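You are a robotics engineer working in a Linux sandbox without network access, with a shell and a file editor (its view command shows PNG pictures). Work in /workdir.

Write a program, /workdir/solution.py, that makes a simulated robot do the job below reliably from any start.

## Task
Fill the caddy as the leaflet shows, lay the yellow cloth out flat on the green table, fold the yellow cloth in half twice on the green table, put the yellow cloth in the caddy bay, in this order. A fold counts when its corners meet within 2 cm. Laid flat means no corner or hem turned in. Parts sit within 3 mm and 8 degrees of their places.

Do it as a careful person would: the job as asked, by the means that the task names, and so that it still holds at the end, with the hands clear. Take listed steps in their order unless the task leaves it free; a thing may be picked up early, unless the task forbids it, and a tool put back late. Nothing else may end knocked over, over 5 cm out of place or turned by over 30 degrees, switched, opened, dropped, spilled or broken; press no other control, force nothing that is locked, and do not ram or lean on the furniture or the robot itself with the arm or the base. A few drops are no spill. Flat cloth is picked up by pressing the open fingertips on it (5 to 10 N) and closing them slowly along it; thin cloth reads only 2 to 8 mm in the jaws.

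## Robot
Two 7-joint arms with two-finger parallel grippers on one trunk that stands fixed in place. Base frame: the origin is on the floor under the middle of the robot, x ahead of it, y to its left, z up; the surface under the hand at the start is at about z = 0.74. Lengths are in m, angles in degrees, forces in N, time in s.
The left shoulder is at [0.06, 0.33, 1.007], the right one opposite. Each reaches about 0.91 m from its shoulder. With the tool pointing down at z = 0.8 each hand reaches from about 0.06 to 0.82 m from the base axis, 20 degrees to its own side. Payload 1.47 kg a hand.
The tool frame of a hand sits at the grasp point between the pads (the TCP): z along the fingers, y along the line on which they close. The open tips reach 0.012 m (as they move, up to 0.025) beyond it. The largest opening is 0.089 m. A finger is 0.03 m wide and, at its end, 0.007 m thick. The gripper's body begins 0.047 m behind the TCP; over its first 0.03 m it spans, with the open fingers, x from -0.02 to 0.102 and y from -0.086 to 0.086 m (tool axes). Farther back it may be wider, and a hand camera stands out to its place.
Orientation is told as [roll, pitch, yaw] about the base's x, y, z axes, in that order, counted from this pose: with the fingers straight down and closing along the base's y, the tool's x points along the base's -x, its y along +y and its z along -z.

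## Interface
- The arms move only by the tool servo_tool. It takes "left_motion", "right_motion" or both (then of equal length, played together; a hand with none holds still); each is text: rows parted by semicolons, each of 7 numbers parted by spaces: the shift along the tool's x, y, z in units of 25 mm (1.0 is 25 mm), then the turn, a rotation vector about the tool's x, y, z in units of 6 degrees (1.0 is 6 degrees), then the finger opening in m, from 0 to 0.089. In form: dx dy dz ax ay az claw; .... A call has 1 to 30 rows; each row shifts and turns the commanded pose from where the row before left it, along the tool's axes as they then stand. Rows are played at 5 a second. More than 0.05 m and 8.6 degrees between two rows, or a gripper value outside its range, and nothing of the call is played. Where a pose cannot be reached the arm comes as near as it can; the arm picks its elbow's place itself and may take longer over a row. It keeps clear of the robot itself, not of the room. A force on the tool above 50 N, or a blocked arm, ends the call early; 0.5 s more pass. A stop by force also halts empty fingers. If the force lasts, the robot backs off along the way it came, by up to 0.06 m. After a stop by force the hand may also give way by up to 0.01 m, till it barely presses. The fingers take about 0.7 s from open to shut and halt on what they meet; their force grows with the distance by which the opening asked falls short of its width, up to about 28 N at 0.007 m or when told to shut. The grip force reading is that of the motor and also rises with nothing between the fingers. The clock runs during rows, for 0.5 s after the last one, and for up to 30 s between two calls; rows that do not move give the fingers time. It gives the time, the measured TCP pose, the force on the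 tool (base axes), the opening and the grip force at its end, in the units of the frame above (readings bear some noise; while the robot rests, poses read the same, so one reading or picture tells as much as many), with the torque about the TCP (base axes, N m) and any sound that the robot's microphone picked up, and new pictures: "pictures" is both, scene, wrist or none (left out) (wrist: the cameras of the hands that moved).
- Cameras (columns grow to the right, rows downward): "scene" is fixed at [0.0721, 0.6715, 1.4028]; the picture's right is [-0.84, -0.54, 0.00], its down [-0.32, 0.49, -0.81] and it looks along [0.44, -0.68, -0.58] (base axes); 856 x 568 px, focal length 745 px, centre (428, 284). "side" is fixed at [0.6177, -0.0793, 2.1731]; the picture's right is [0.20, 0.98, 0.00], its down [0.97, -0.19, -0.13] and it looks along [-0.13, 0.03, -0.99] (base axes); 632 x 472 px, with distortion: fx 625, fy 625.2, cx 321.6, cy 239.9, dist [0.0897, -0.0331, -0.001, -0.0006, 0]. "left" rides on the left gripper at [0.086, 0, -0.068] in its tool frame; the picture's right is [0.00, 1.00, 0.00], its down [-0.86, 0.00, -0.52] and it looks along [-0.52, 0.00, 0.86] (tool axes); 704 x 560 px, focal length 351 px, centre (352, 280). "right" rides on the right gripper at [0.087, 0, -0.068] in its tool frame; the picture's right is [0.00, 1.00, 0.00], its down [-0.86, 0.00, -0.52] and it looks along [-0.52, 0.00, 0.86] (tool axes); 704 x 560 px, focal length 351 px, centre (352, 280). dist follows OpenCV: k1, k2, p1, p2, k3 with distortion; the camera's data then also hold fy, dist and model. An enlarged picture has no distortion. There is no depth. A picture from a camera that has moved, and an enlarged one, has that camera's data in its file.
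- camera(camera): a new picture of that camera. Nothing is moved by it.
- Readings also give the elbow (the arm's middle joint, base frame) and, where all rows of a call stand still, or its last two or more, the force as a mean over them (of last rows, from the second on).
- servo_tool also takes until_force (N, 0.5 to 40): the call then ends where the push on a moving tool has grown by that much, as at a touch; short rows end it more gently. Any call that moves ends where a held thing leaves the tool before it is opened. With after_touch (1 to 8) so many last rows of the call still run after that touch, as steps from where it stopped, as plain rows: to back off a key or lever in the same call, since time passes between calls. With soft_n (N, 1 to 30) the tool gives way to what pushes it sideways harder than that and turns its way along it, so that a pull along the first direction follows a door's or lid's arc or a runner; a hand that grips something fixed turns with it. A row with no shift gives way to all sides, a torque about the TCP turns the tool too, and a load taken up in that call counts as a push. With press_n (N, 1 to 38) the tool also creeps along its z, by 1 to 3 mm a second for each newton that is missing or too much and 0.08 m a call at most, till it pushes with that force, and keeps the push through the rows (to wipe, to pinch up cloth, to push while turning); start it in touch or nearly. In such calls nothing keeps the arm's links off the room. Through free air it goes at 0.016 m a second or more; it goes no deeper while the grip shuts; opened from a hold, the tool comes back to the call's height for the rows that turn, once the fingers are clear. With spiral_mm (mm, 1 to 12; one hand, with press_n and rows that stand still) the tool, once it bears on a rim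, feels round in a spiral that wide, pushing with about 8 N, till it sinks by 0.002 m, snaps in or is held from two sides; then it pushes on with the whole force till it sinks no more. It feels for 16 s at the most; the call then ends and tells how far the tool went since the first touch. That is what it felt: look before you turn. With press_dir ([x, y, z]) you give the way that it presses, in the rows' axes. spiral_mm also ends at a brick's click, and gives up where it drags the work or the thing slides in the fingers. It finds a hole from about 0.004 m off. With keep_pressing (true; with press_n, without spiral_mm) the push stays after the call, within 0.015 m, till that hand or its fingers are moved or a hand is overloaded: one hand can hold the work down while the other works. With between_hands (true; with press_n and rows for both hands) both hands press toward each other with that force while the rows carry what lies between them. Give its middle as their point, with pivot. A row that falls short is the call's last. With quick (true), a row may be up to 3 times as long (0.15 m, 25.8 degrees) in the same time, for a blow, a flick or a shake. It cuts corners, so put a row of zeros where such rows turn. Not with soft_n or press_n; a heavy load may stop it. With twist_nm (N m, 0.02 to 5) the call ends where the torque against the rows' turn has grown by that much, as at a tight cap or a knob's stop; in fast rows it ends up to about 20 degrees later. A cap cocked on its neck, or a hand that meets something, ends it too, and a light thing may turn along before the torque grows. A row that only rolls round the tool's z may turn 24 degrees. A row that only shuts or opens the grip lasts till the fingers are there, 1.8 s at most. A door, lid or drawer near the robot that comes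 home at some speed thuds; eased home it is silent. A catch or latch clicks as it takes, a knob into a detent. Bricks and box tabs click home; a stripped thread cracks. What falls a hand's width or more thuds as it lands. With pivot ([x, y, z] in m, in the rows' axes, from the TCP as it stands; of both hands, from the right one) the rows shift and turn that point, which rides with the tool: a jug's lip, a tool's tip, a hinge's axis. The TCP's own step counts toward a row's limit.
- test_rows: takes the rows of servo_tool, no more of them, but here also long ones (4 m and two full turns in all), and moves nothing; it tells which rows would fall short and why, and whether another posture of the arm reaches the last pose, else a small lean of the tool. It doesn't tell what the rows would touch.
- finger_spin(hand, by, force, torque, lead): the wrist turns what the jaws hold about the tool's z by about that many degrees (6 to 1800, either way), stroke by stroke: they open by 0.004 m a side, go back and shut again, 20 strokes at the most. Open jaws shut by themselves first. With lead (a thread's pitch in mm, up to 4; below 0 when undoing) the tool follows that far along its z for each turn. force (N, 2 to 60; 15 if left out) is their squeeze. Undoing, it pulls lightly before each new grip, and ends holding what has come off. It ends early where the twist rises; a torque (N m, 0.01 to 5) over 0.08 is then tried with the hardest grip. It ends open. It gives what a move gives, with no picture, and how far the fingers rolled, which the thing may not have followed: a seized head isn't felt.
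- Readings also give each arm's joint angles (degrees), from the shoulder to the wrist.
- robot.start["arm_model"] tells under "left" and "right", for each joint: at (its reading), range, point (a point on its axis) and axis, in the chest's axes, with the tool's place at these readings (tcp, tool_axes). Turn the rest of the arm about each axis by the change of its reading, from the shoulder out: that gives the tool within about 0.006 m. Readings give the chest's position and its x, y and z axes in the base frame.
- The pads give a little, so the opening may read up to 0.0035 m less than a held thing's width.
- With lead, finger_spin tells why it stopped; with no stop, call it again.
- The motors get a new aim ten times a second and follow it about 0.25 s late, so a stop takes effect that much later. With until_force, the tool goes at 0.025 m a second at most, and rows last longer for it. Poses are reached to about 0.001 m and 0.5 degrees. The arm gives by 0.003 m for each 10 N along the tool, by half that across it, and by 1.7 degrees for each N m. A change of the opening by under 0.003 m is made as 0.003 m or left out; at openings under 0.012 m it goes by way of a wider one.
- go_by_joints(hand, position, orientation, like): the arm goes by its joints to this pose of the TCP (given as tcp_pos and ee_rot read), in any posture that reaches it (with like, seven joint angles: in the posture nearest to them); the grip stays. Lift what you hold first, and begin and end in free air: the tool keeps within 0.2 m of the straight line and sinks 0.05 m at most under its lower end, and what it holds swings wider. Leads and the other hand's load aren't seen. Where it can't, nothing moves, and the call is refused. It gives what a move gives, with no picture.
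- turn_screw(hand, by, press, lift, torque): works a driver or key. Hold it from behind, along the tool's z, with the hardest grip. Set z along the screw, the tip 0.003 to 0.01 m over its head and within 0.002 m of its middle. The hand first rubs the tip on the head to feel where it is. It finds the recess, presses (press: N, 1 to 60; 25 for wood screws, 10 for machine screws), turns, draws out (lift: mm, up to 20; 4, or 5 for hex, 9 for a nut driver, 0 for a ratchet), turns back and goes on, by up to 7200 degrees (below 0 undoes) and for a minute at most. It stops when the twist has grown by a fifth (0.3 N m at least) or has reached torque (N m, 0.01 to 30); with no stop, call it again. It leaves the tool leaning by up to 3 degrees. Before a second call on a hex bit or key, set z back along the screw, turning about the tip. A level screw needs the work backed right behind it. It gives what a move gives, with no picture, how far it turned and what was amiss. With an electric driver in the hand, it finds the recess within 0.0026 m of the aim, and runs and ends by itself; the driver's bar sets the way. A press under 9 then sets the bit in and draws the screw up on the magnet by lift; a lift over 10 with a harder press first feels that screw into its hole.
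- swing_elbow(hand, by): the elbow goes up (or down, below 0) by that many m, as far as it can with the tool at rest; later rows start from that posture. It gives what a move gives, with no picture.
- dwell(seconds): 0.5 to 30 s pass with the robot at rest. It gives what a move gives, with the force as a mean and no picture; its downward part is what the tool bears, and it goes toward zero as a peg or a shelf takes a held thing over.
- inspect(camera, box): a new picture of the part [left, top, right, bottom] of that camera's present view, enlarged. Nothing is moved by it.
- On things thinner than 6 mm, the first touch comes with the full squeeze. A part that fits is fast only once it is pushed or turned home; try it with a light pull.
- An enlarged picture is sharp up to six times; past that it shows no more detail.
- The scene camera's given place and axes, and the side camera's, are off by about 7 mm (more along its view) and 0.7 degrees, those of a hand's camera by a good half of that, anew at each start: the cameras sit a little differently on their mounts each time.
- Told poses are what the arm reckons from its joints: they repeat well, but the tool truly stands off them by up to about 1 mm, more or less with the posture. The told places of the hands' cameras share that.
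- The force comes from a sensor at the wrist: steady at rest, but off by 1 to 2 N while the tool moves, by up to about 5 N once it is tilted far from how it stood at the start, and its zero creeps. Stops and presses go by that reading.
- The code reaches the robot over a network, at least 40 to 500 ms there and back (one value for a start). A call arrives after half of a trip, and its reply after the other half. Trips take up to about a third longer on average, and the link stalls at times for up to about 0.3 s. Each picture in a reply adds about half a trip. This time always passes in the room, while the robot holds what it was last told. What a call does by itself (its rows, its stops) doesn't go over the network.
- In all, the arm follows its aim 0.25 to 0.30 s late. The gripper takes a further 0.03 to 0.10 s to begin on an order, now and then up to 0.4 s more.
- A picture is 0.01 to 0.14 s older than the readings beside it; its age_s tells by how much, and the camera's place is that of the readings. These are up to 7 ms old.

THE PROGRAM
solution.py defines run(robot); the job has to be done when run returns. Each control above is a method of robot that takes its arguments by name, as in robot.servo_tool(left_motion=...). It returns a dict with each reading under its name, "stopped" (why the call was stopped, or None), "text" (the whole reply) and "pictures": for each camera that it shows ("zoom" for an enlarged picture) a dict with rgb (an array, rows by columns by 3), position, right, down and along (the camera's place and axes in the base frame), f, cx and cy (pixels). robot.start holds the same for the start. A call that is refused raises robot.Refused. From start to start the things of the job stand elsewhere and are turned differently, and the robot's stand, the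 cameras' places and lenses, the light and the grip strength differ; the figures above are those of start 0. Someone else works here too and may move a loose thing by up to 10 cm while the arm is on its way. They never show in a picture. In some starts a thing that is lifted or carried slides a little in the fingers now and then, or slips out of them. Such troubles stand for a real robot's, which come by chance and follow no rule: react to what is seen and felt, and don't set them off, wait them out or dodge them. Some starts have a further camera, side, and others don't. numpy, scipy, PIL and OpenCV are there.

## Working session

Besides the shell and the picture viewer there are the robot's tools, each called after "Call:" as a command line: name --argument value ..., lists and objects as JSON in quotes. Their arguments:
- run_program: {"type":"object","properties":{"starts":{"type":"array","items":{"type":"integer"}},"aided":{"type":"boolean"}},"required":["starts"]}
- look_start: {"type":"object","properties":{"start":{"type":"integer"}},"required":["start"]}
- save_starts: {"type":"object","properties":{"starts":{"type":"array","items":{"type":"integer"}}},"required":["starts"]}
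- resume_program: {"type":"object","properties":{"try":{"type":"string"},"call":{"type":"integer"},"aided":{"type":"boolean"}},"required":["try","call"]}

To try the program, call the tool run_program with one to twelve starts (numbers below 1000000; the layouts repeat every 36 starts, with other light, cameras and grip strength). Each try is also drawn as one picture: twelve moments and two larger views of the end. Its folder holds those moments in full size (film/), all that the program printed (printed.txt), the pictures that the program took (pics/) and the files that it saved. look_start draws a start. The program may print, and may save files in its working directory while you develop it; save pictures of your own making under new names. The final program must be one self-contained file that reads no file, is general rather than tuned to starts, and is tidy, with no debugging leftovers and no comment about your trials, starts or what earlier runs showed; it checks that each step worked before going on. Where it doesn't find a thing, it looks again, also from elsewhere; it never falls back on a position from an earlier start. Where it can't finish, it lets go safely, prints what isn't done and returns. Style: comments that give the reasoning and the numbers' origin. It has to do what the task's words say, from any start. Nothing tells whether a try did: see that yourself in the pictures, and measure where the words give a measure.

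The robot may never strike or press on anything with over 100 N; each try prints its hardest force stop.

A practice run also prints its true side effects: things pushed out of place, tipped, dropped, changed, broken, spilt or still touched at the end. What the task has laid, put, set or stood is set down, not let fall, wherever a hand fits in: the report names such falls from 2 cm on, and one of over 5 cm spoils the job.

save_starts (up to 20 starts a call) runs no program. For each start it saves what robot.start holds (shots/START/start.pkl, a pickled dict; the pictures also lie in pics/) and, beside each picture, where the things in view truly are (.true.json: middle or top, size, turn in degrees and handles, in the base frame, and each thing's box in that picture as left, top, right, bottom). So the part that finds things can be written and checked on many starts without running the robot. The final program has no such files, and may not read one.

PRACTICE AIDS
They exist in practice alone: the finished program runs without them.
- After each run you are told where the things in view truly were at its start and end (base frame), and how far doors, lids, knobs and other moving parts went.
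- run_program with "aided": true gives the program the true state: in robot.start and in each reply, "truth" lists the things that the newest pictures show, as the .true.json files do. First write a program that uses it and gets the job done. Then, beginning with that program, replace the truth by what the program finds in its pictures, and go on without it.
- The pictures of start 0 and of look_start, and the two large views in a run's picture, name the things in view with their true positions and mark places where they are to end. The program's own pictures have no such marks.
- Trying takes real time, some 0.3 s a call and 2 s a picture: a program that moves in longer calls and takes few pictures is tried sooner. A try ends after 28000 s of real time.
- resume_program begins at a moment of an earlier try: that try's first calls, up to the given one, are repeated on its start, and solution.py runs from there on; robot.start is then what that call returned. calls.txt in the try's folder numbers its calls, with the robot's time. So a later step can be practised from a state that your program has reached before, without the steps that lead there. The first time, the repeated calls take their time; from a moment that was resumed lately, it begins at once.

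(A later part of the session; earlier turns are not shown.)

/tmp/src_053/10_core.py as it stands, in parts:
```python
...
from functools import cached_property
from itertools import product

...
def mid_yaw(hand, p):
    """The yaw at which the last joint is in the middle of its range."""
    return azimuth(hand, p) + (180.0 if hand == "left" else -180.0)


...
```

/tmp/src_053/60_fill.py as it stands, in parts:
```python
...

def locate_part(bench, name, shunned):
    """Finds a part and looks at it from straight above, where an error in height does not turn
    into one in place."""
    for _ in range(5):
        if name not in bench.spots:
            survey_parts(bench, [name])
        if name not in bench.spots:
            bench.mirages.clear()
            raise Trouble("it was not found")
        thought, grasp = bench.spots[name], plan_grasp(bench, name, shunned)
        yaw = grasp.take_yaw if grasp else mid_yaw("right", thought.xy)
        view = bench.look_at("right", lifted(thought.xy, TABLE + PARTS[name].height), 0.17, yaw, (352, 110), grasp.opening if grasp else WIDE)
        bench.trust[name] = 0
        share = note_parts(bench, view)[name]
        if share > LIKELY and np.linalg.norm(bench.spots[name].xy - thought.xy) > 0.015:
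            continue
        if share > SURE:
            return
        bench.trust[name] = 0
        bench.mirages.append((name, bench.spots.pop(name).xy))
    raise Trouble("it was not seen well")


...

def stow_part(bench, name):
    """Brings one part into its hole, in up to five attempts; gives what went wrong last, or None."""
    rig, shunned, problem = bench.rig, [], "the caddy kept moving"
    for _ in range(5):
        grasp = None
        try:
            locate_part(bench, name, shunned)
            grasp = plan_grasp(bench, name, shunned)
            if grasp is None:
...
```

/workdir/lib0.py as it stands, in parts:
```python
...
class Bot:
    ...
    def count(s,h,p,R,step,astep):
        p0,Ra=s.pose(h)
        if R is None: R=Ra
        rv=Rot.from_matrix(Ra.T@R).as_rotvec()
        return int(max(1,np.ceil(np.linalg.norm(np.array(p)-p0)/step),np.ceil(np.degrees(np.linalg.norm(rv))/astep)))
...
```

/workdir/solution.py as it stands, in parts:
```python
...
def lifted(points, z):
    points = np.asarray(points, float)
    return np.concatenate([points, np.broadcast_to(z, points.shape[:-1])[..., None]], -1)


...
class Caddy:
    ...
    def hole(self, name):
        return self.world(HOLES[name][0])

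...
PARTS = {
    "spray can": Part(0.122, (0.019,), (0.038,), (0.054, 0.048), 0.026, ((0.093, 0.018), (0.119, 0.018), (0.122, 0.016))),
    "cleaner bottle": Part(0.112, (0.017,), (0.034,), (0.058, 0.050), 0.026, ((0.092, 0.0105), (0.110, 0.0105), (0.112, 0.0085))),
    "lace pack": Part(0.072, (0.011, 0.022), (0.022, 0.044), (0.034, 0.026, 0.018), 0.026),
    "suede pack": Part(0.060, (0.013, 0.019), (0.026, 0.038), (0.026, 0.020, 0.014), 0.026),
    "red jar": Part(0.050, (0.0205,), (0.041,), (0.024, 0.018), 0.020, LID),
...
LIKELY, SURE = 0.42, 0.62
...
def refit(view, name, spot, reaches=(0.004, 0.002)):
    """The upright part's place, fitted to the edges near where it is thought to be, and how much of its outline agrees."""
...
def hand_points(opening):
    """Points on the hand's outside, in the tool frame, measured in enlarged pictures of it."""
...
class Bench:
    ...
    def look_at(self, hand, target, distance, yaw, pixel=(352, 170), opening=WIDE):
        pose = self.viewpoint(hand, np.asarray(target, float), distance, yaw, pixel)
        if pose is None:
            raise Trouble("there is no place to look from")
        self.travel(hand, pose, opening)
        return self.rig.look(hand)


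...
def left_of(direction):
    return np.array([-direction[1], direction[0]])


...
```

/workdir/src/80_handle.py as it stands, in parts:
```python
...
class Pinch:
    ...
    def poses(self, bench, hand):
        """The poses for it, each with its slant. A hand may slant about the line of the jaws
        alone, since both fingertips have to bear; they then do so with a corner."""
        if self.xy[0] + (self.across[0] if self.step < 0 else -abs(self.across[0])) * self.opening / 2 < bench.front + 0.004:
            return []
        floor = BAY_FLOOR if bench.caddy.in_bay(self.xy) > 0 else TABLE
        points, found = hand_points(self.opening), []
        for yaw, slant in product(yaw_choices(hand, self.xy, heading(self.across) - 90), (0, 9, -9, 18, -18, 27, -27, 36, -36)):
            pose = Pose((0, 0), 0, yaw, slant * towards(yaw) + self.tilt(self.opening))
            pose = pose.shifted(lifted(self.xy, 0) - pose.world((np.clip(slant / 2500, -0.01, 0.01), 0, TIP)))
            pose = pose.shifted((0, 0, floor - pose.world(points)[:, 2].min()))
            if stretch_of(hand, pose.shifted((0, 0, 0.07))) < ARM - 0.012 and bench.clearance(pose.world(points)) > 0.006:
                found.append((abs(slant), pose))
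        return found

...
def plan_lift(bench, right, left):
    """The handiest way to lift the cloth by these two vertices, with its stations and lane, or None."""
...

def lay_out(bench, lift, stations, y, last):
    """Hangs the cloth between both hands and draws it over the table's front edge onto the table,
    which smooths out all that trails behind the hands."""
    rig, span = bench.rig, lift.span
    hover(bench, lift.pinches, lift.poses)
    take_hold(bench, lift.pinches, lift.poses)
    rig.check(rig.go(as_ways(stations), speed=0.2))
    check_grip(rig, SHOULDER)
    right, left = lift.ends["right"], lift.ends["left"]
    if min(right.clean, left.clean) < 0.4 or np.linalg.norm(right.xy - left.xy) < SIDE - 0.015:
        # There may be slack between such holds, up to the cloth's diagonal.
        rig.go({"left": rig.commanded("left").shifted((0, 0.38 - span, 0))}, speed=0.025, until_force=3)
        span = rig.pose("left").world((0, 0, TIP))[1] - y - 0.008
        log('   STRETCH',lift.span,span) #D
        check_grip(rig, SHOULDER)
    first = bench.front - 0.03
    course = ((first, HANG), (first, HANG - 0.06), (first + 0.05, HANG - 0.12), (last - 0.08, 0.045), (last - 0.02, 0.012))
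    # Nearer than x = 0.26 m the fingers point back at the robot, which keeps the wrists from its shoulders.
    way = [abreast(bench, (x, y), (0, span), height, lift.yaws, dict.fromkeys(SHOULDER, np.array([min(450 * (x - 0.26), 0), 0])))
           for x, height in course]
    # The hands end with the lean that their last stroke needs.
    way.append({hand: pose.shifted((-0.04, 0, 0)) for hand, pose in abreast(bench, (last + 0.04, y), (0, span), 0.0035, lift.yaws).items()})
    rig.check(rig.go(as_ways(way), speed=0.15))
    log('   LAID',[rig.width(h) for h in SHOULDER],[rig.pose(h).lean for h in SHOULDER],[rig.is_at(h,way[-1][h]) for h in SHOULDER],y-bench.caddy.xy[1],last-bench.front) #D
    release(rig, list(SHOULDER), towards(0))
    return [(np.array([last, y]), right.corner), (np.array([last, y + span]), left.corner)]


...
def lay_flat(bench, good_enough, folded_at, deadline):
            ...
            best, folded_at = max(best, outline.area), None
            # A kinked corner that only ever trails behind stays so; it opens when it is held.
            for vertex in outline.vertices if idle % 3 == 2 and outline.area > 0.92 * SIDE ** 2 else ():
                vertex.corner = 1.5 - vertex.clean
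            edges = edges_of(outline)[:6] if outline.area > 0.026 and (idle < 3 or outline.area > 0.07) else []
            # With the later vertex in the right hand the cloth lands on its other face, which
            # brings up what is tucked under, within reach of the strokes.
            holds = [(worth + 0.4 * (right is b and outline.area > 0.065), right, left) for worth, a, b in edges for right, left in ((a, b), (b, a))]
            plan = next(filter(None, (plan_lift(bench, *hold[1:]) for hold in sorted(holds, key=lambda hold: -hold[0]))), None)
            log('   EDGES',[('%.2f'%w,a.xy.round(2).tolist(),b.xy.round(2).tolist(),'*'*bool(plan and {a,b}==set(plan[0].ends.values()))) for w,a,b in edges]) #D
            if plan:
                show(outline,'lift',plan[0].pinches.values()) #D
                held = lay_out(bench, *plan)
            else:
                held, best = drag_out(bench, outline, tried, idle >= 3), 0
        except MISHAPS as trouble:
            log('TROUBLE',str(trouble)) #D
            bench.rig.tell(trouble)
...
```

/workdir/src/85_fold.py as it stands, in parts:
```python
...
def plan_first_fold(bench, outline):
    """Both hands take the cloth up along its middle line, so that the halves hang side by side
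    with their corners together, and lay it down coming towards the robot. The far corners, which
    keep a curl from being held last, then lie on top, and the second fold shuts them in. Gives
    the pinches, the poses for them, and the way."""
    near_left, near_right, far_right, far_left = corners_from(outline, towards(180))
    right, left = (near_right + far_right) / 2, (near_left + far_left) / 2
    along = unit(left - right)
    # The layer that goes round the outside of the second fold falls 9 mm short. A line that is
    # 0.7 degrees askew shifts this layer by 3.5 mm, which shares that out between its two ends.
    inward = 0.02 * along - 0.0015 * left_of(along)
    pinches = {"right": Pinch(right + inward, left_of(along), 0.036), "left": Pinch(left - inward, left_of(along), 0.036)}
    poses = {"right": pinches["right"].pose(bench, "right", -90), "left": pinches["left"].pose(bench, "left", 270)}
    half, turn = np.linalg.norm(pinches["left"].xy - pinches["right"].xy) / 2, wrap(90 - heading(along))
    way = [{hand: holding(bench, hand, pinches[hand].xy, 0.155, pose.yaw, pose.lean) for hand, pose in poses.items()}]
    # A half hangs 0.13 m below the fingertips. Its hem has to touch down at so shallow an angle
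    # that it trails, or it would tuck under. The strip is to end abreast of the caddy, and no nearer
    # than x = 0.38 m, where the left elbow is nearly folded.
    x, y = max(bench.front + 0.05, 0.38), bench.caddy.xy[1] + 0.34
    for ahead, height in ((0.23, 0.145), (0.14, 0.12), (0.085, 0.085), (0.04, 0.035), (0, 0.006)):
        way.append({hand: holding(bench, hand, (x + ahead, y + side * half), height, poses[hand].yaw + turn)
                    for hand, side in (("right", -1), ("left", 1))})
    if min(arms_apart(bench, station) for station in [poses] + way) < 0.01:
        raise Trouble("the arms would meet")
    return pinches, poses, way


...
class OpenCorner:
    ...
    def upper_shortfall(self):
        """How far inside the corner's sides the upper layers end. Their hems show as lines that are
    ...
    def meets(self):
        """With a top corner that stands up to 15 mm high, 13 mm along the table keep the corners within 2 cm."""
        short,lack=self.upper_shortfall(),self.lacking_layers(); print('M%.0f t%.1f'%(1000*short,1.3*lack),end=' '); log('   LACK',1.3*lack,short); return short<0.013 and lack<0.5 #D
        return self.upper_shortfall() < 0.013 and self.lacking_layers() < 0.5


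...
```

```bash
cd /workdir; cat src/40_parts.py; cat exp8.py; cat /tmp/chk.py
```

```text
# ---------------------------------------------------------------- the parts

class Part:
    """A part's model, measured in enlarged pictures. It stands on its foot, which has the
    given half size (one number is a radius). The piece in its own colour is given as rings
    (height, radius) or is the whole box. The fingers grip it at one of these widths, their
    tips going so far below its top (the deepest bite first); its hole is so deep."""

    def __init__(self, height, half, widths, bites, depth, rings=None):
        self.height, self.half, self.widths, self.bites, self.depth = height, half, widths, bites, depth
        self.box = rings is None
        if self.box:
            self.shape = np.array([(x * half[0], y * half[1], z) for x in (-1, 1) for y in (-1, 1) for z in (0, height)])
        else:
            self.shape = np.vstack([lifted(rim((r,), 24)[0], z) for z, r in rings])


LID = ((0.032, 0.0205), (0.049, 0.0205), (0.050, 0.0195))
PARTS = {
    "spray can": Part(0.122, (0.019,), (0.038,), (0.054, 0.048), 0.026, ((0.093, 0.018), (0.119, 0.018), (0.122, 0.016))),
    "cleaner bottle": Part(0.112, (0.017,), (0.034,), (0.058, 0.050), 0.026, ((0.092, 0.0105), (0.110, 0.0105), (0.112, 0.0085))),
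    "lace pack": Part(0.072, (0.011, 0.022), (0.022, 0.044), (0.034, 0.026, 0.018), 0.026),
    "suede pack": Part(0.060, (0.013, 0.019), (0.026, 0.038), (0.026, 0.020, 0.014), 0.026),
    "red jar": Part(0.050, (0.0205,), (0.041,), (0.024, 0.018), 0.020, LID),
    "brown jar": Part(0.050, (0.0205,), (0.041,), (0.024, 0.018), 0.020, LID),
    "black jar": Part(0.050, (0.0205,), (0.041,), (0.024, 0.018), 0.020, LID),
    "dauber": Part(0.070, (0.0145,), (0.022,), (0.030, 0.022, 0.016), 0.020,
                   ((0.016, 0.0145), (0.030, 0.0145), (0.064, 0.011), (0.068, 0.009), (0.070, 0.005))),
}
# The leaflet's steps 2 to 5. Within a step the order is free; the hole farthest from the
# right shoulder comes first, so that the hand need not lean over a filled one.
STEPS = (("cleaner bottle", "spray can"), ("suede pack", "lace pack"), ("black jar", "brown jar", "red jar"), ("dauber",))


class Spot:
    """Where a part stands: the middle of its foot, and its turn."""

    def __init__(self, xy, angle=0.0, z=TABLE):
        self.xy, self.angle, self.z = np.array(xy[:2], float), float(angle), float(z)

    def world(self, points):
        return lifted(self.xy + turned(points[:, :2], self.angle), self.z + points[:, 2])


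# The share of its outline that agrees with a picture's edges is over 0.65 for a part seen from
# close by, and mostly over 0.45 from afar; other things of its colour come up to 0.57.
LIKELY, SURE = 0.42, 0.62
AROUND = towards(np.arange(0, 360, 12)).T


def patches(mask, least=40):
    """The outlines of a mask's patches that the picture shows whole."""
    mask = cv2.morphologyEx(mask.astype(np.uint8), cv2.MORPH_OPEN, np.ones((3, 3)))
    for outline in cv2.findContours(mask, cv2.RETR_EXTERNAL, cv2.CHAIN_APPROX_SIMPLE)[0]:
        points = outline[:, 0]
        if cv2.contourArea(outline) > least and points.min() > 0 and np.all(points.max(0) < np.array(mask.shape[::-1]) - 1):
            yield outline


def fit_patch(view, outline, shape_at, guesses):
    """Fits a convex shape to a patch, by how far each reaches in thirty directions of the
    picture. Gives the misfit (m) and the best values for shape_at."""
    seen = (outline[:, 0] @ AROUND.T).max(0) + 0.5
    pixel_size = view.pixel_size(shape_at(guesses[0]).mean(0))

    def misses(values):
        return ((view.pixel(shape_at(values)) @ AROUND.T).max(0) - seen) * pixel_size

    guess = min(guesses, key=lambda g: np.abs(misses(g)).mean())
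    if np.abs(misses(guess)).mean() > 0.012:
        return np.inf, guess
    fit = least_squares(misses, guess, loss="soft_l1", f_scale=0.001, x_scale=0.001, max_nfev=10)
    return np.abs(fit.fun).mean(), fit.x


def fit_edges(view, mask, shape_at, values, reaches):
    """Moves a convex shape onto the sharpest edges near its outline; shadows and highlights,
    which spoil patches of colour, have soft edges. Gives the share of the outline that
    agrees and the values for shape_at."""
    for reach in reaches:
        corners = view.pixel(shape_at(values))
        pixel_size = view.pixel_size(shape_at(values).mean(0))
        hull = cv2.convexHull(corners.astype(np.float32), returnPoints=False)[:, 0]
        first, second = hull, np.roll(hull, -1)
        sides = corners[second] - corners[first]
        lengths = np.linalg.norm(sides, axis=1)
        along = (np.arange(60) + 0.5) * lengths.sum() / 60
        side = np.searchsorted(np.cumsum(lengths), along)
        share = 1 - ((np.cumsum(lengths)[side] - along) / lengths[side])[:, None]
        normals = sides[side, ::-1] * (1, -1) / lengths[side, None]

        def points_at(v):
            pixels = view.pixel(shape_at(v))
            return pixels[first[side]] * (1 - share) + pixels[second[side]] * share

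        offsets = np.arange(-reach / pixel_size - 1, reach / pixel_size + 1, 0.25)
        across = points_at(values)[:, None] + offsets[:, None] * normals[:, None]
        tones = [map_coordinates(view.image[..., c], [across[..., 1], across[..., 0]], order=1, mode="nearest") for c in range(3)]
        change = np.linalg.norm(gaussian_filter1d(np.log(np.array(tones) + 30), 2, axis=2, order=1), axis=0) * 4
        # An edge with the part's own colour just inside it goes before others.
        own = sample(mask, across - 2 * normals[:, None]) > 0
        found, sharp = across[np.arange(60), (change * (1 + 2 * own)).argmax(1)], change.max(1) > 0.04
        if sharp.sum() < 20:
            return 0.0, values

        def misses(v):
            return (((points_at(v) - found) * normals).sum(1) * pixel_size)[sharp]

        def even(v):
            miss = misses(v)
            return miss - np.clip(np.median(miss), -pixel_size, pixel_size)     # blur grows or shrinks a shape evenly

        fit = least_squares(even, values, loss="cauchy", f_scale=max(0.0004, pixel_size / 2), x_scale=0.001, max_nfev=15)
        values = fit.x
    return np.sum(np.abs(fit.fun) < max(0.0006, 0.8 * pixel_size)) / 60, values


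def has_colour(view, name, spot):
    """Whether the picture shows this part's colour on its top."""
    part = PARTS[name]
    top = part.shape[part.shape[:, 2] == part.height]
    pixels = view.pixel(spot.world(np.vstack([top * (k, k, 1) for k in (0.2, 0.4, 0.6, 0.8)])))
    colours = [sample(view.image[..., c], pixels) for c in range(3)]
    return not np.isnan(colours).any() and bool(colour_masks(np.median(colours, 1))[name])


def refit(view, name, spot, reaches=(0.004, 0.002)):
    """The upright part's place, fitted to the edges near where it is thought to be, and how much of its outline agrees."""
    part = PARTS[name]
    # The angle is fitted in units that move a box's corner about as far as a shift does.
    spot_of = lambda v: Spot(v[:2], v[2] * 3000 if part.box else spot.angle, spot.z)
    guess = np.append(spot.xy, spot.angle / 3000) if part.box else spot.xy
    share, values = fit_edges(view, view.masks[name], lambda v: spot_of(v).world(part.shape), guess, reaches)
    return share * has_colour(view, name, spot_of(values)), spot_of(values)


def sightings(view, name, allowed):
    """The places in a picture where this part may stand upright on the table, as (share of
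    its outline that agrees, spot), the best first."""
    part, found = PARTS[name], []
    spot_of = lambda v: Spot(v[:2], v[2] * 3000 if part.box else 0)
    for outline in patches(view.masks[name]):
        left, top, width, height = cv2.boundingRect(outline)
        xy = view.point([left + (width - 1) / 2, top + (height - 1) / 2], TABLE + (part.shape[:, 2].min() + part.height) / 2)[:2]
        if allowed(xy):
            guesses = [np.append(xy, a / 3000) for a in range(0, 180, 15)] if part.box else [xy]
            misfit, values = fit_patch(view, outline, lambda v: spot_of(v).world(part.shape), guesses)
            if misfit < 0.007:
                found.append(refit(view, name, spot_of(values), (0.003 + misfit, 0.003, 0.002)))
    return sorted(found, key=lambda f: -f[0])


# ---------------------------------------------------------------- the leaflet

# An A3 sheet (0.42 by 0.297 m) that leans back by 27 degrees on a prop 0.2 m deep.
SHEET_HALF, SHEET_LENGTH, SHEET_DEPTH = 0.21, 0.297, 0.2
SHEET_UP = np.array([np.sin(np.radians(27)), 0, np.cos(np.radians(27))])


def find_leaflet(views, caddy):
    """The middle of the leaflet's lower edge and its turn: the place at which paper shows
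    just inside the sheet's border and none just outside."""
    def border(inset):
        lower = [inset * SHEET_UP + [0, y, 0] for y in np.linspace(-0.2, 0.2, 15)]
        sides = [s * SHEET_UP + [0, y, 0] for s in np.linspace(0.01, 0.25, 9) for y in (inset - SHEET_HALF, SHEET_HALF - inset)]
        return np.array(lower + sides)

    papers = [view.masks["paper"] for view in views]
    best, span = np.array([*caddy.world((0.27, 0)), 0.0]), np.array([0.12, 0.30, 20])
    for inset in (0.012, 0.005):
        axes = [np.linspace(b - s, b + s, n) for b, s, n in zip(best, span, (17, 31, 9))]
        shifts = np.stack(np.meshgrid(axes[0], axes[1], [TABLE]), -1).reshape(-1, 1, 3)
        scores = np.zeros((len(axes[2]), len(shifts)))
        for i, angle in enumerate(axes[2]):
            for view, paper in zip(views, papers):
                inner, outer = (sample(paper, view.pixel(shifts + Spot((0, 0), angle, 0).world(border(k))))
                                for k in (inset, -inset))
                scores[i] += np.nansum(inner - outer, axis=1)
        i, j = np.unravel_index(np.argmax(scores), scores.shape)
        best, span = np.array([*shifts[j, 0, :2], axes[2][i]]), np.array([0.02, 0.025, 5])
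    return Spot(best[:2], best[2]) if scores.max() >= 10 else None


def table_edges(view, caddy):
    """The x of the table's front edge and the y of its right end, or None if they don't show."""
    step, corner, size = 0.002, caddy.xy - (0.5, 0.9), (0.8, 0.9 - CADDY_HALF[1])
    green, seen = (view.from_above(mask.astype(np.float32), corner, size, TABLE, step)
                   for mask in (view.masks["table"], np.ones(view.rgb.shape[:2])))
    _, labels, stats, _ = cv2.connectedComponentsWithStats(cv2.morphologyEx(np.uint8(green > 0.5), cv2.MORPH_OPEN, np.ones((15, 15))))
    if len(stats) < 2:
        return None
    top, bare = labels == 1 + np.argmax(stats[1:, cv2.CC_STAT_AREA]), (green < 0.1) & (seen > 0.9)
    edges = []
    for axis in (0, 1):
        # An edge is the first row (or column) with table on one side and something else seen on the other.
        votes = (top & np.roll(bare, 3, axis) & ~np.roll(top, 1, axis)).sum(1 - axis)
        votes = np.convolve(votes, np.ones(5), "same")
        first = np.flatnonzero(top.sum(1 - axis) > 10)[0]
        if votes[first:first + 6].max() < 35:
            return None
        edges.append(corner[axis] + step * (first + np.argmax(votes[first:first + 6])))
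    return edges

def run(robot):
    global SPY, LAST_ROUND
    SPY=robot=Spy(robot); SPY.limit=560; LAST_ROUND=0
    try:
        bench=cloth_bench(robot)
        print(fold_and_stow(bench),'DONE %.0f'%SPY.clock)
        look_at_fold(bench,bench.caddy.world(BAY_MIDDLE),SIDE/2)
    except TimeoutError: print('time')
exec(open('/workdir/tools/fake.py').read())
for L in range(36):
    b=bench_of(L); b.stowed=set(PARTS); b.spots={}
    cy=b.caddy.xy[1]; row='%2d front %.3f cy %+.2f leaf %s '%(L,b.front,cy,b.leaflet and np.round(b.leaflet.xy-b.caddy.xy,2))
    # lay out
    y,last=lane(b,1); first=b.front-0.03; bad=[]
    for span in (0.2,0.27,0.35):
      for yl in (90,270):
        for x,h in ((first,HANG),(first,HANG-.06),(first+.05,HANG-.12)):
            try:
                P=abreast(b,(x,y),(0,span),h,{'right':-90,'left':yl},dict.fromkeys(SHOULDER,np.array([min(450*(x-0.26),0),0])))
                J={k:b.posture(k,p) for k,p in P.items()}
                for k,j in J.items():
                    if j is None: bad.append((k[0],span,yl,round(h,2)))
                    elif j[3]>160 or abs(j[4])>80: bad.append((k[0],span,yl,round(h,2),j[3].round(),j[4].round()))
            except Trouble: bad.append(('T',span,yl,h))
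    row+=str(bad[:3])
    # first fold
    x,y=max(b.front+0.05,0.38),cy+0.34; out=[]
    for ahead,h in ((0.23,0.145),(0.14,0.12),(0,0.006),(-0.04,0.006),(-0.04,0.06)):
        try:
            P={k:holding(b,k,(x+ahead,y+s*0.1275),h,yaw) for k,s,yaw in(('right',-1,-90),('left',1,270))}
            J={k:b.posture(k,p) for k,p in P.items()}
            out.append('%s/%s a%.0f'%(*('%.0f:%s'%(np.linalg.norm(P[k].lean),'X' if J[k] is None else '%.0f'%J[k][3]) for k in P),1000*max(-1,arms_apart(b,P))))
        except Trouble: out.append('T')
    print(row,out)
```

```bash
cd /workdir; cp -r src /tmp/src_054; python3 - <<'E'
import re
def sub(f,a,b):
    s=open(f).read(); assert s.count(a)==1,(f,a,s.count(a)); open(f,'w').write(s.replace(a,b))
H='src/80_handle.py'; F='src/85_fold.py'
sub(H,"""        points, found = hand_points(self.opening), []
""","""        # The room between the fingers has to be free too, as they sweep it.
        points, found = np.vstack([hand_points(self.opening) * (1, share, 1) for share in (1, 0.7, 0.4, 0.1)]), []
""")
sub(F,"""    # 0.7 degrees askew shifts this layer by 3.5 mm, which shares that out between its two ends.
    inward = 0.02 * along - 0.0015 * left_of(along)""","""    # 1.1 degrees askew shifts this layer by 6 mm, which shares that out between its two ends.
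    inward = 0.02 * along - 0.0025 * left_of(along)""")
sub(F,"((0.23, 0.145), (0.14, 0.12), (0.085, 0.085), (0.04, 0.035), (0, 0.006))","((0.24, 0.16), (0.21, 0.14), (0.13, 0.12), (0.08, 0.085), (0.04, 0.04), (0, 0.006))")
sub(F,"With a top corner that stands up to 15 mm high, 13 mm along the table keep","With a top corner that stands up to 13 mm high, 15 mm along the table keep")
sub(F,"return short<0.013 and","return short<0.015 and")
sub(F,"self.upper_shortfall() < 0.013 and","self.upper_shortfall() < 0.015 and")
sub(H,"""            plan = next(filter(None, (plan_lift(bench, *hold[1:]) for hold in sorted(holds, key=lambda hold: -hold[0]))), None)
""","""            plan = best_lift(bench, holds, 4 if outline.area > 0.065 else 1)
""")
sub(H,'''def lay_out(bench, lift, stations, y, last):''','''def best_lift(bench, holds, choice):
    """The plan for the best of so many holds (worth, right vertex, left vertex) that can be taken,
    or None. A wrist that has to twist wrings its corner, which then comes to lie rolled up."""
    plans = ((worth, plan_lift(bench, right, left)) for worth, right, left in sorted(holds, key=lambda hold: -hold[0]))
    rated = ((worth - plan[0].twist / 120, plan) for worth, plan in plans if plan)
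    return max(islice(rated, choice), key=lambda option: option[0], default=(0, None))[1]


def lay_out(bench, lift, stations, y, last):''')
sub('src/10_core.py',"from itertools import product","from itertools import islice, product")
P='src/60_fill.py'
sub(P,'''def stow_part(bench, name):''','''def sits_in_hole(bench, name):
    """Whether a look from above shows the part in its hole."""
    seat = bench.seat(name)
    view = bench.look_at("right", lifted(seat.xy, seat.z + PARTS[name].height), 0.2, mid_yaw("right", seat.xy), (352, 110))
    share, seen = refit(view, name, seat)
    return share > LIKELY and np.linalg.norm(seen.xy - seat.xy) < 0.003


def stow_part(bench, name):''')
sub(P,'''        try:
            locate_part(bench, name, shunned)
''','''        try:
            # A part that was lost on the way and is not on the table may have slipped into its hole.
            if shunned and name not in bench.spots and sits_in_hole(bench, name):
                bench.stowed.add(name)
                return None
            locate_part(bench, name, shunned)
''')
E
grep -n "way\[:2\], way\[2:\]" src/85_fold.py; sed -i 's/for ahead,h in ((0.23,0.145),(0.14,0.12)/for ahead,h in ((0.24,0.16),(0.21,0.14),(0.13,0.12)/' /tmp/chk.py; tools/final.sh solution.py; cat tools/fake.py; python3 /tmp/chk.py
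```

```text
56:    for part in (way[:2], way[2:]):
undefined []
unused ['run']
unused methods []
unused attrs []
# kinematic stand-in for planning checks
exec(open('/workdir/tools/seg.py').read())
def err(*a): pass
def log(*a): pass
class R:
    class Refused(Exception): pass
    def __init__(s,st): s.start=st
class FakeRig(Rig):
    def __init__(s,st):
        s.W={h:WIDE for h in SHOULDER}; Rig.__init__(s,R(st)); s.P={h:Rig.pose(s,h) for h in SHOULDER}; s.n=0; s.W={h:WIDE for h in SHOULDER}
    def pose(s,h): return s.P[h]
    def width(s,h): return s.W[h]
    def commanded(s,h): return s.P[h]
    def swing(s,h,p,j): s.P[h]=p; s.now[h+'_joint angles']=j; s.n+=1
    def go(s,ways,grip=None,**k):
        for h,w in ways.items():
            s.P[h]=w[-1] if isinstance(w,list) else w
            if grip is not None: s.W[h]=s.asked[h]=grip
    def look(s,h): return None
def bench_of(s):
    T=truth(s); C=np.array(T['wooden caddy']['centre'][:2]); b=Bench(FakeRig(start(s))); b.caddy=Caddy(C,0); b.front=C[0]-0.210; b.right_end=C[1]-0.505
    b.leaflet=find_leaflet([load(f'/workdir/shots/{s}/pics/000_{c}.png') for c in('right','scene')],b.caddy)
    for n in PARTS: t=T[TN[n]]; b.spots[n]=Spot(t['centre'],t['yaw']-90)
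    return b
 0 front 0.270 cy -0.06 leaf [ 0.22 -0.02] [] ['12:54/0:98 a83', '8:59/0:107 a78', '0:69/0:127 a68', '0:102/0:158 a68', '0:107/0:165 a68', '0:106/0:164 a68']
 1 front 0.220 cy +0.09 leaf [0.23 0.04] [] ['36:52/0:86 a126', '32:57/0:96 a120', '20:58/0:116 a101', '4:61/0:145 a74', '0:60/0:152 a68', '0:58/0:150 a68']
 2 front 0.320 cy -0.01 leaf [0.21 0.04] [] ['20:57/0:95 a96', '16:61/0:105 a90', '4:61/0:125 a73', '0:89/0:155 a68', '0:95/0:162 a68', '0:94/0:160 a68']
 3 front 0.320 cy +0.04 leaf [0.21 0.05] [] ['28:56/0:91 a111', '24:60/0:101 a105', '12:61/0:121 a86', '0:73/0:151 a68', '0:80/0:157 a68', '0:79/0:156 a68']
 4 front 0.270 cy -0.06 leaf [0.26 0.01] [] ['12:54/0:98 a83', '8:59/0:107 a78', '0:69/0:127 a68', '0:102/0:158 a68', '0:107/0:165 a68', '0:106/0:164 a68']
 5 front 0.370 cy -0.06 leaf [ 0.24 -0.01] [] ['20:58/0:86 a93', '12:52/0:97 a83', '0:55/0:118 a68', '0:95/0:150 a68', '0:102/0:158 a68', '0:100/0:156 a68']
 6 front 0.320 cy -0.06 leaf [0.21 0.01] [] ['12:54/0:98 a83', '8:59/0:107 a78', '0:69/0:127 a68', '0:102/0:158 a68', '0:107/0:165 a68', '0:106/0:164 a68']
 7 front 0.370 cy -0.06 leaf [ 0.23 -0.04] [] ['20:58/0:86 a93', '12:52/0:97 a83', '0:55/0:118 a68', '0:95/0:150 a68', '0:102/0:158 a68', '0:100/0:156 a68']
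 8 front 0.320 cy -0.11 leaf [ 0.26 -0.04] [] ['8:61/0:99 a77', '0:54/0:109 a68', '0:83/0:128 a68', '0:112/0:159 a68', '0:118/0:167 a68', '0:117/0:165 a68']
 9 front 0.370 cy -0.06 leaf [0.26 0.07] [] ['20:58/0:86 a93', '12:52/0:97 a83', '0:55/0:118 a68', '0:95/0:150 a68', '0:102/0:158 a68', '0:100/0:156 a68']
10 front 0.320 cy -0.11 leaf [0.22 0.04] [] ['8:61/0:99 a77', '0:54/0:109 a68', '0:83/0:128 a68', '0:112/0:159 a68', '0:118/0:167 a68', '0:117/0:165 a68']
11 front 0.320 cy -0.01 leaf [0.25 0.01] [] ['20:57/0:95 a96', '16:61/0:105 a90', '4:61/0:125 a73', '0:89/0:155 a68', '0:95/0:162 a68', '0:94/0:160 a68']
12 front 0.320 cy -0.11 leaf [ 0.22 -0.04] [] ['8:61/0:99 a77', '0:54/0:109 a68', '0:83/0:128 a68', '0:112/0:159 a68', '0:118/0:167 a68', '0:117/0:165 a68']
13 front 0.320 cy -0.01 leaf [ 0.23 -0.09] [] ['20:57/0:95 a96', '16:60/0:105 a90', '4:61/0:125 a73', '0:89/0:155 a68', '0:95/0:162 a68', '0:94/0:160 a68']
14 front 0.320 cy -0.01 leaf [ 0.25 -0.  ] [] ['20:57/0:95 a96', '16:61/0:105 a90', '4:61/0:125 a73', '0:89/0:155 a68', '0:95/0:162 a68', '0:94/0:160 a68']
15 front 0.320 cy -0.01 leaf [0.23 0.  ] [] ['20:57/0:95 a96', '16:61/0:105 a90', '4:61/0:125 a73', '0:89/0:155 a68', '0:95/0:162 a68', '0:94/0:160 a68']
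16 front 0.220 cy -0.01 leaf [ 0.24 -0.01] [] ['20:57/0:95 a96', '16:61/0:105 a90', '4:61/0:125 a73', '0:89/0:155 a68', '0:95/0:162 a68', '0:94/0:160 a68']
17 front 0.270 cy -0.06 leaf [ 0.25 -0.09] [] ['12:54/0:98 a83', '8:59/0:107 a78', '0:69/0:127 a68', '0:102/0:158 a68', '0:107/0:165 a68', '0:106/0:164 a68']
18 front 0.370 cy -0.11 leaf [ 0.24 -0.01] [] ['12:53/0:87 a81', '8:59/0:98 a77', '0:72/0:120 a68', '0:106/0:152 a68', '0:112/0:159 a68', '0:111/0:158 a68']
19 front 0.320 cy -0.06 leaf [ 0.24 -0.01] [] ['12:54/0:98 a83', '8:59/0:107 a78', '0:69/0:127 a68', '0:102/0:158 a68', '0:107/0:165 a68', '0:106/0:164 a68']
20 front 0.320 cy -0.16 leaf [0.26 0.05] [] ['0:55/0:99 a68', '0:70/0:109 a68', '0:94/0:128 a68', '0:122/0:159 a68', '0:128/0:167 a68', '0:127/0:165 a68']
21 front 0.270 cy -0.16 leaf [0.21 0.1 ] [] ['0:55/0:99 a68', '0:70/0:109 a68', '0:94/0:128 a68', '0:122/0:160 a68', '0:128/0:167 a68', '0:127/0:165 a68']
22 front 0.420 cy -0.31 leaf [ 0.24 -0.03] [] ['4:59/0:58 a70', '0:66/0:74 a68', '0:95/0:101 a68', '0:128/0:134 a68', '0:136/0:142 a68', '0:135/0:141 a68']
23 front 0.320 cy +0.04 leaf [0.25 0.07] [] ['28:56/0:91 a111', '24:60/0:101 a105', '12:61/0:121 a86', '0:73/0:151 a68', '0:80/0:157 a68', '0:79/0:156 a68']
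24 front 0.320 cy +0.04 leaf [ 0.25 -0.01] [] ['28:56/0:91 a111', '24:60/0:101 a105', '12:61/0:121 a86', '0:73/0:151 a68', '0:80/0:157 a68', '0:79/0:156 a68']
25 front 0.370 cy -0.16 leaf [0.19 0.04] [] ['8:59/0:87 a76', '0:53/0:98 a68', '0:84/0:120 a68', '0:116/0:152 a68', '0:122/0:160 a68', '0:121/0:158 a68']
26 front 0.320 cy -0.01 leaf [ 0.22 -0.08] [] ['20:57/0:95 a96', '16:61/0:105 a90', '4:61/0:125 a73', '0:89/0:155 a68', '0:95/0:162 a68', '0:94/0:160 a68']
27 front 0.270 cy -0.06 leaf [ 0.25 -0.07] [] ['12:54/0:98 a83', '8:58/0:107 a78', '0:69/0:127 a68', '0:102/0:158 a68', '0:107/0:165 a68', '0:106/0:164 a68']
28 front 0.270 cy -0.01 leaf [0.21 0.11] [] ['20:57/0:95 a96', '16:61/0:105 a90', '4:61/0:125 a73', '0:89/0:155 a68', '0:95/0:162 a68', '0:94/0:160 a68']
29 front 0.320 cy -0.21 leaf [0.2  0.08] [] ['0:68/0:98 a68', '0:81/0:107 a68', '0:103/0:127 a68', '0:130/0:158 a68', '0:136/0:166 a68', '0:135/0:164 a68']
30 front 0.270 cy -0.06 leaf [ 0.22 -0.04] [] ['12:54/0:98 a83', '8:59/0:107 a78', '0:69/0:127 a68', '0:102/0:158 a68', '0:107/0:165 a68', '0:106/0:164 a68']
31 front 0.420 cy -0.06 leaf [0.21 0.06] [] ['28:55/0:67 a104', '24:61/0:81 a99', '8:56/0:106 a78', '0:85/0:140 a68', '0:93/0:148 a68', '0:92/0:147 a68']
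32 front 0.420 cy -0.01 leaf [ 0.23 -0.01] [] ['36:55/0:63 a118', '28:52/0:78 a107', '16:58/0:104 a90', '0:70/0:137 a68', '0:79/0:145 a68', '0:78/0:144 a68']
33 front 0.320 cy -0.01 leaf [0.28 0.05] [] ['20:57/0:95 a96', '16:61/0:105 a90', '4:61/0:125 a73', '0:89/0:155 a68', '0:95/0:162 a68', '0:94/0:160 a68']
34 front 0.370 cy -0.01 leaf [ 0.25 -0.08] [] ['28:59/0:83 a107', '20:54/0:94 a96', '8:57/0:116 a79', '0:81/0:147 a68', '0:89/0:155 a68', '0:88/0:153 a68']
35 front 0.220 cy -0.01 leaf [ 0.26 -0.05] [] ['20:57/0:95 a96', '16:61/0:105 a90', '4:61/0:125 a73', '0:89/0:155 a68', '0:95/0:162 a68', '0:94/0:160 a68']
```

```bash
cd /workdir; cp solution.py /tmp/solution_055.py; wc solution.py; grep -n "#D\|SPY\|log(" solution.py | head
```

```text
  2284  15460 120086 solution.py
646:        change = np.linalg.norm(gaussian_filter1d(np.log(np.array(tones) + 30), 2, axis=2, order=1), axis=0) * 4
```

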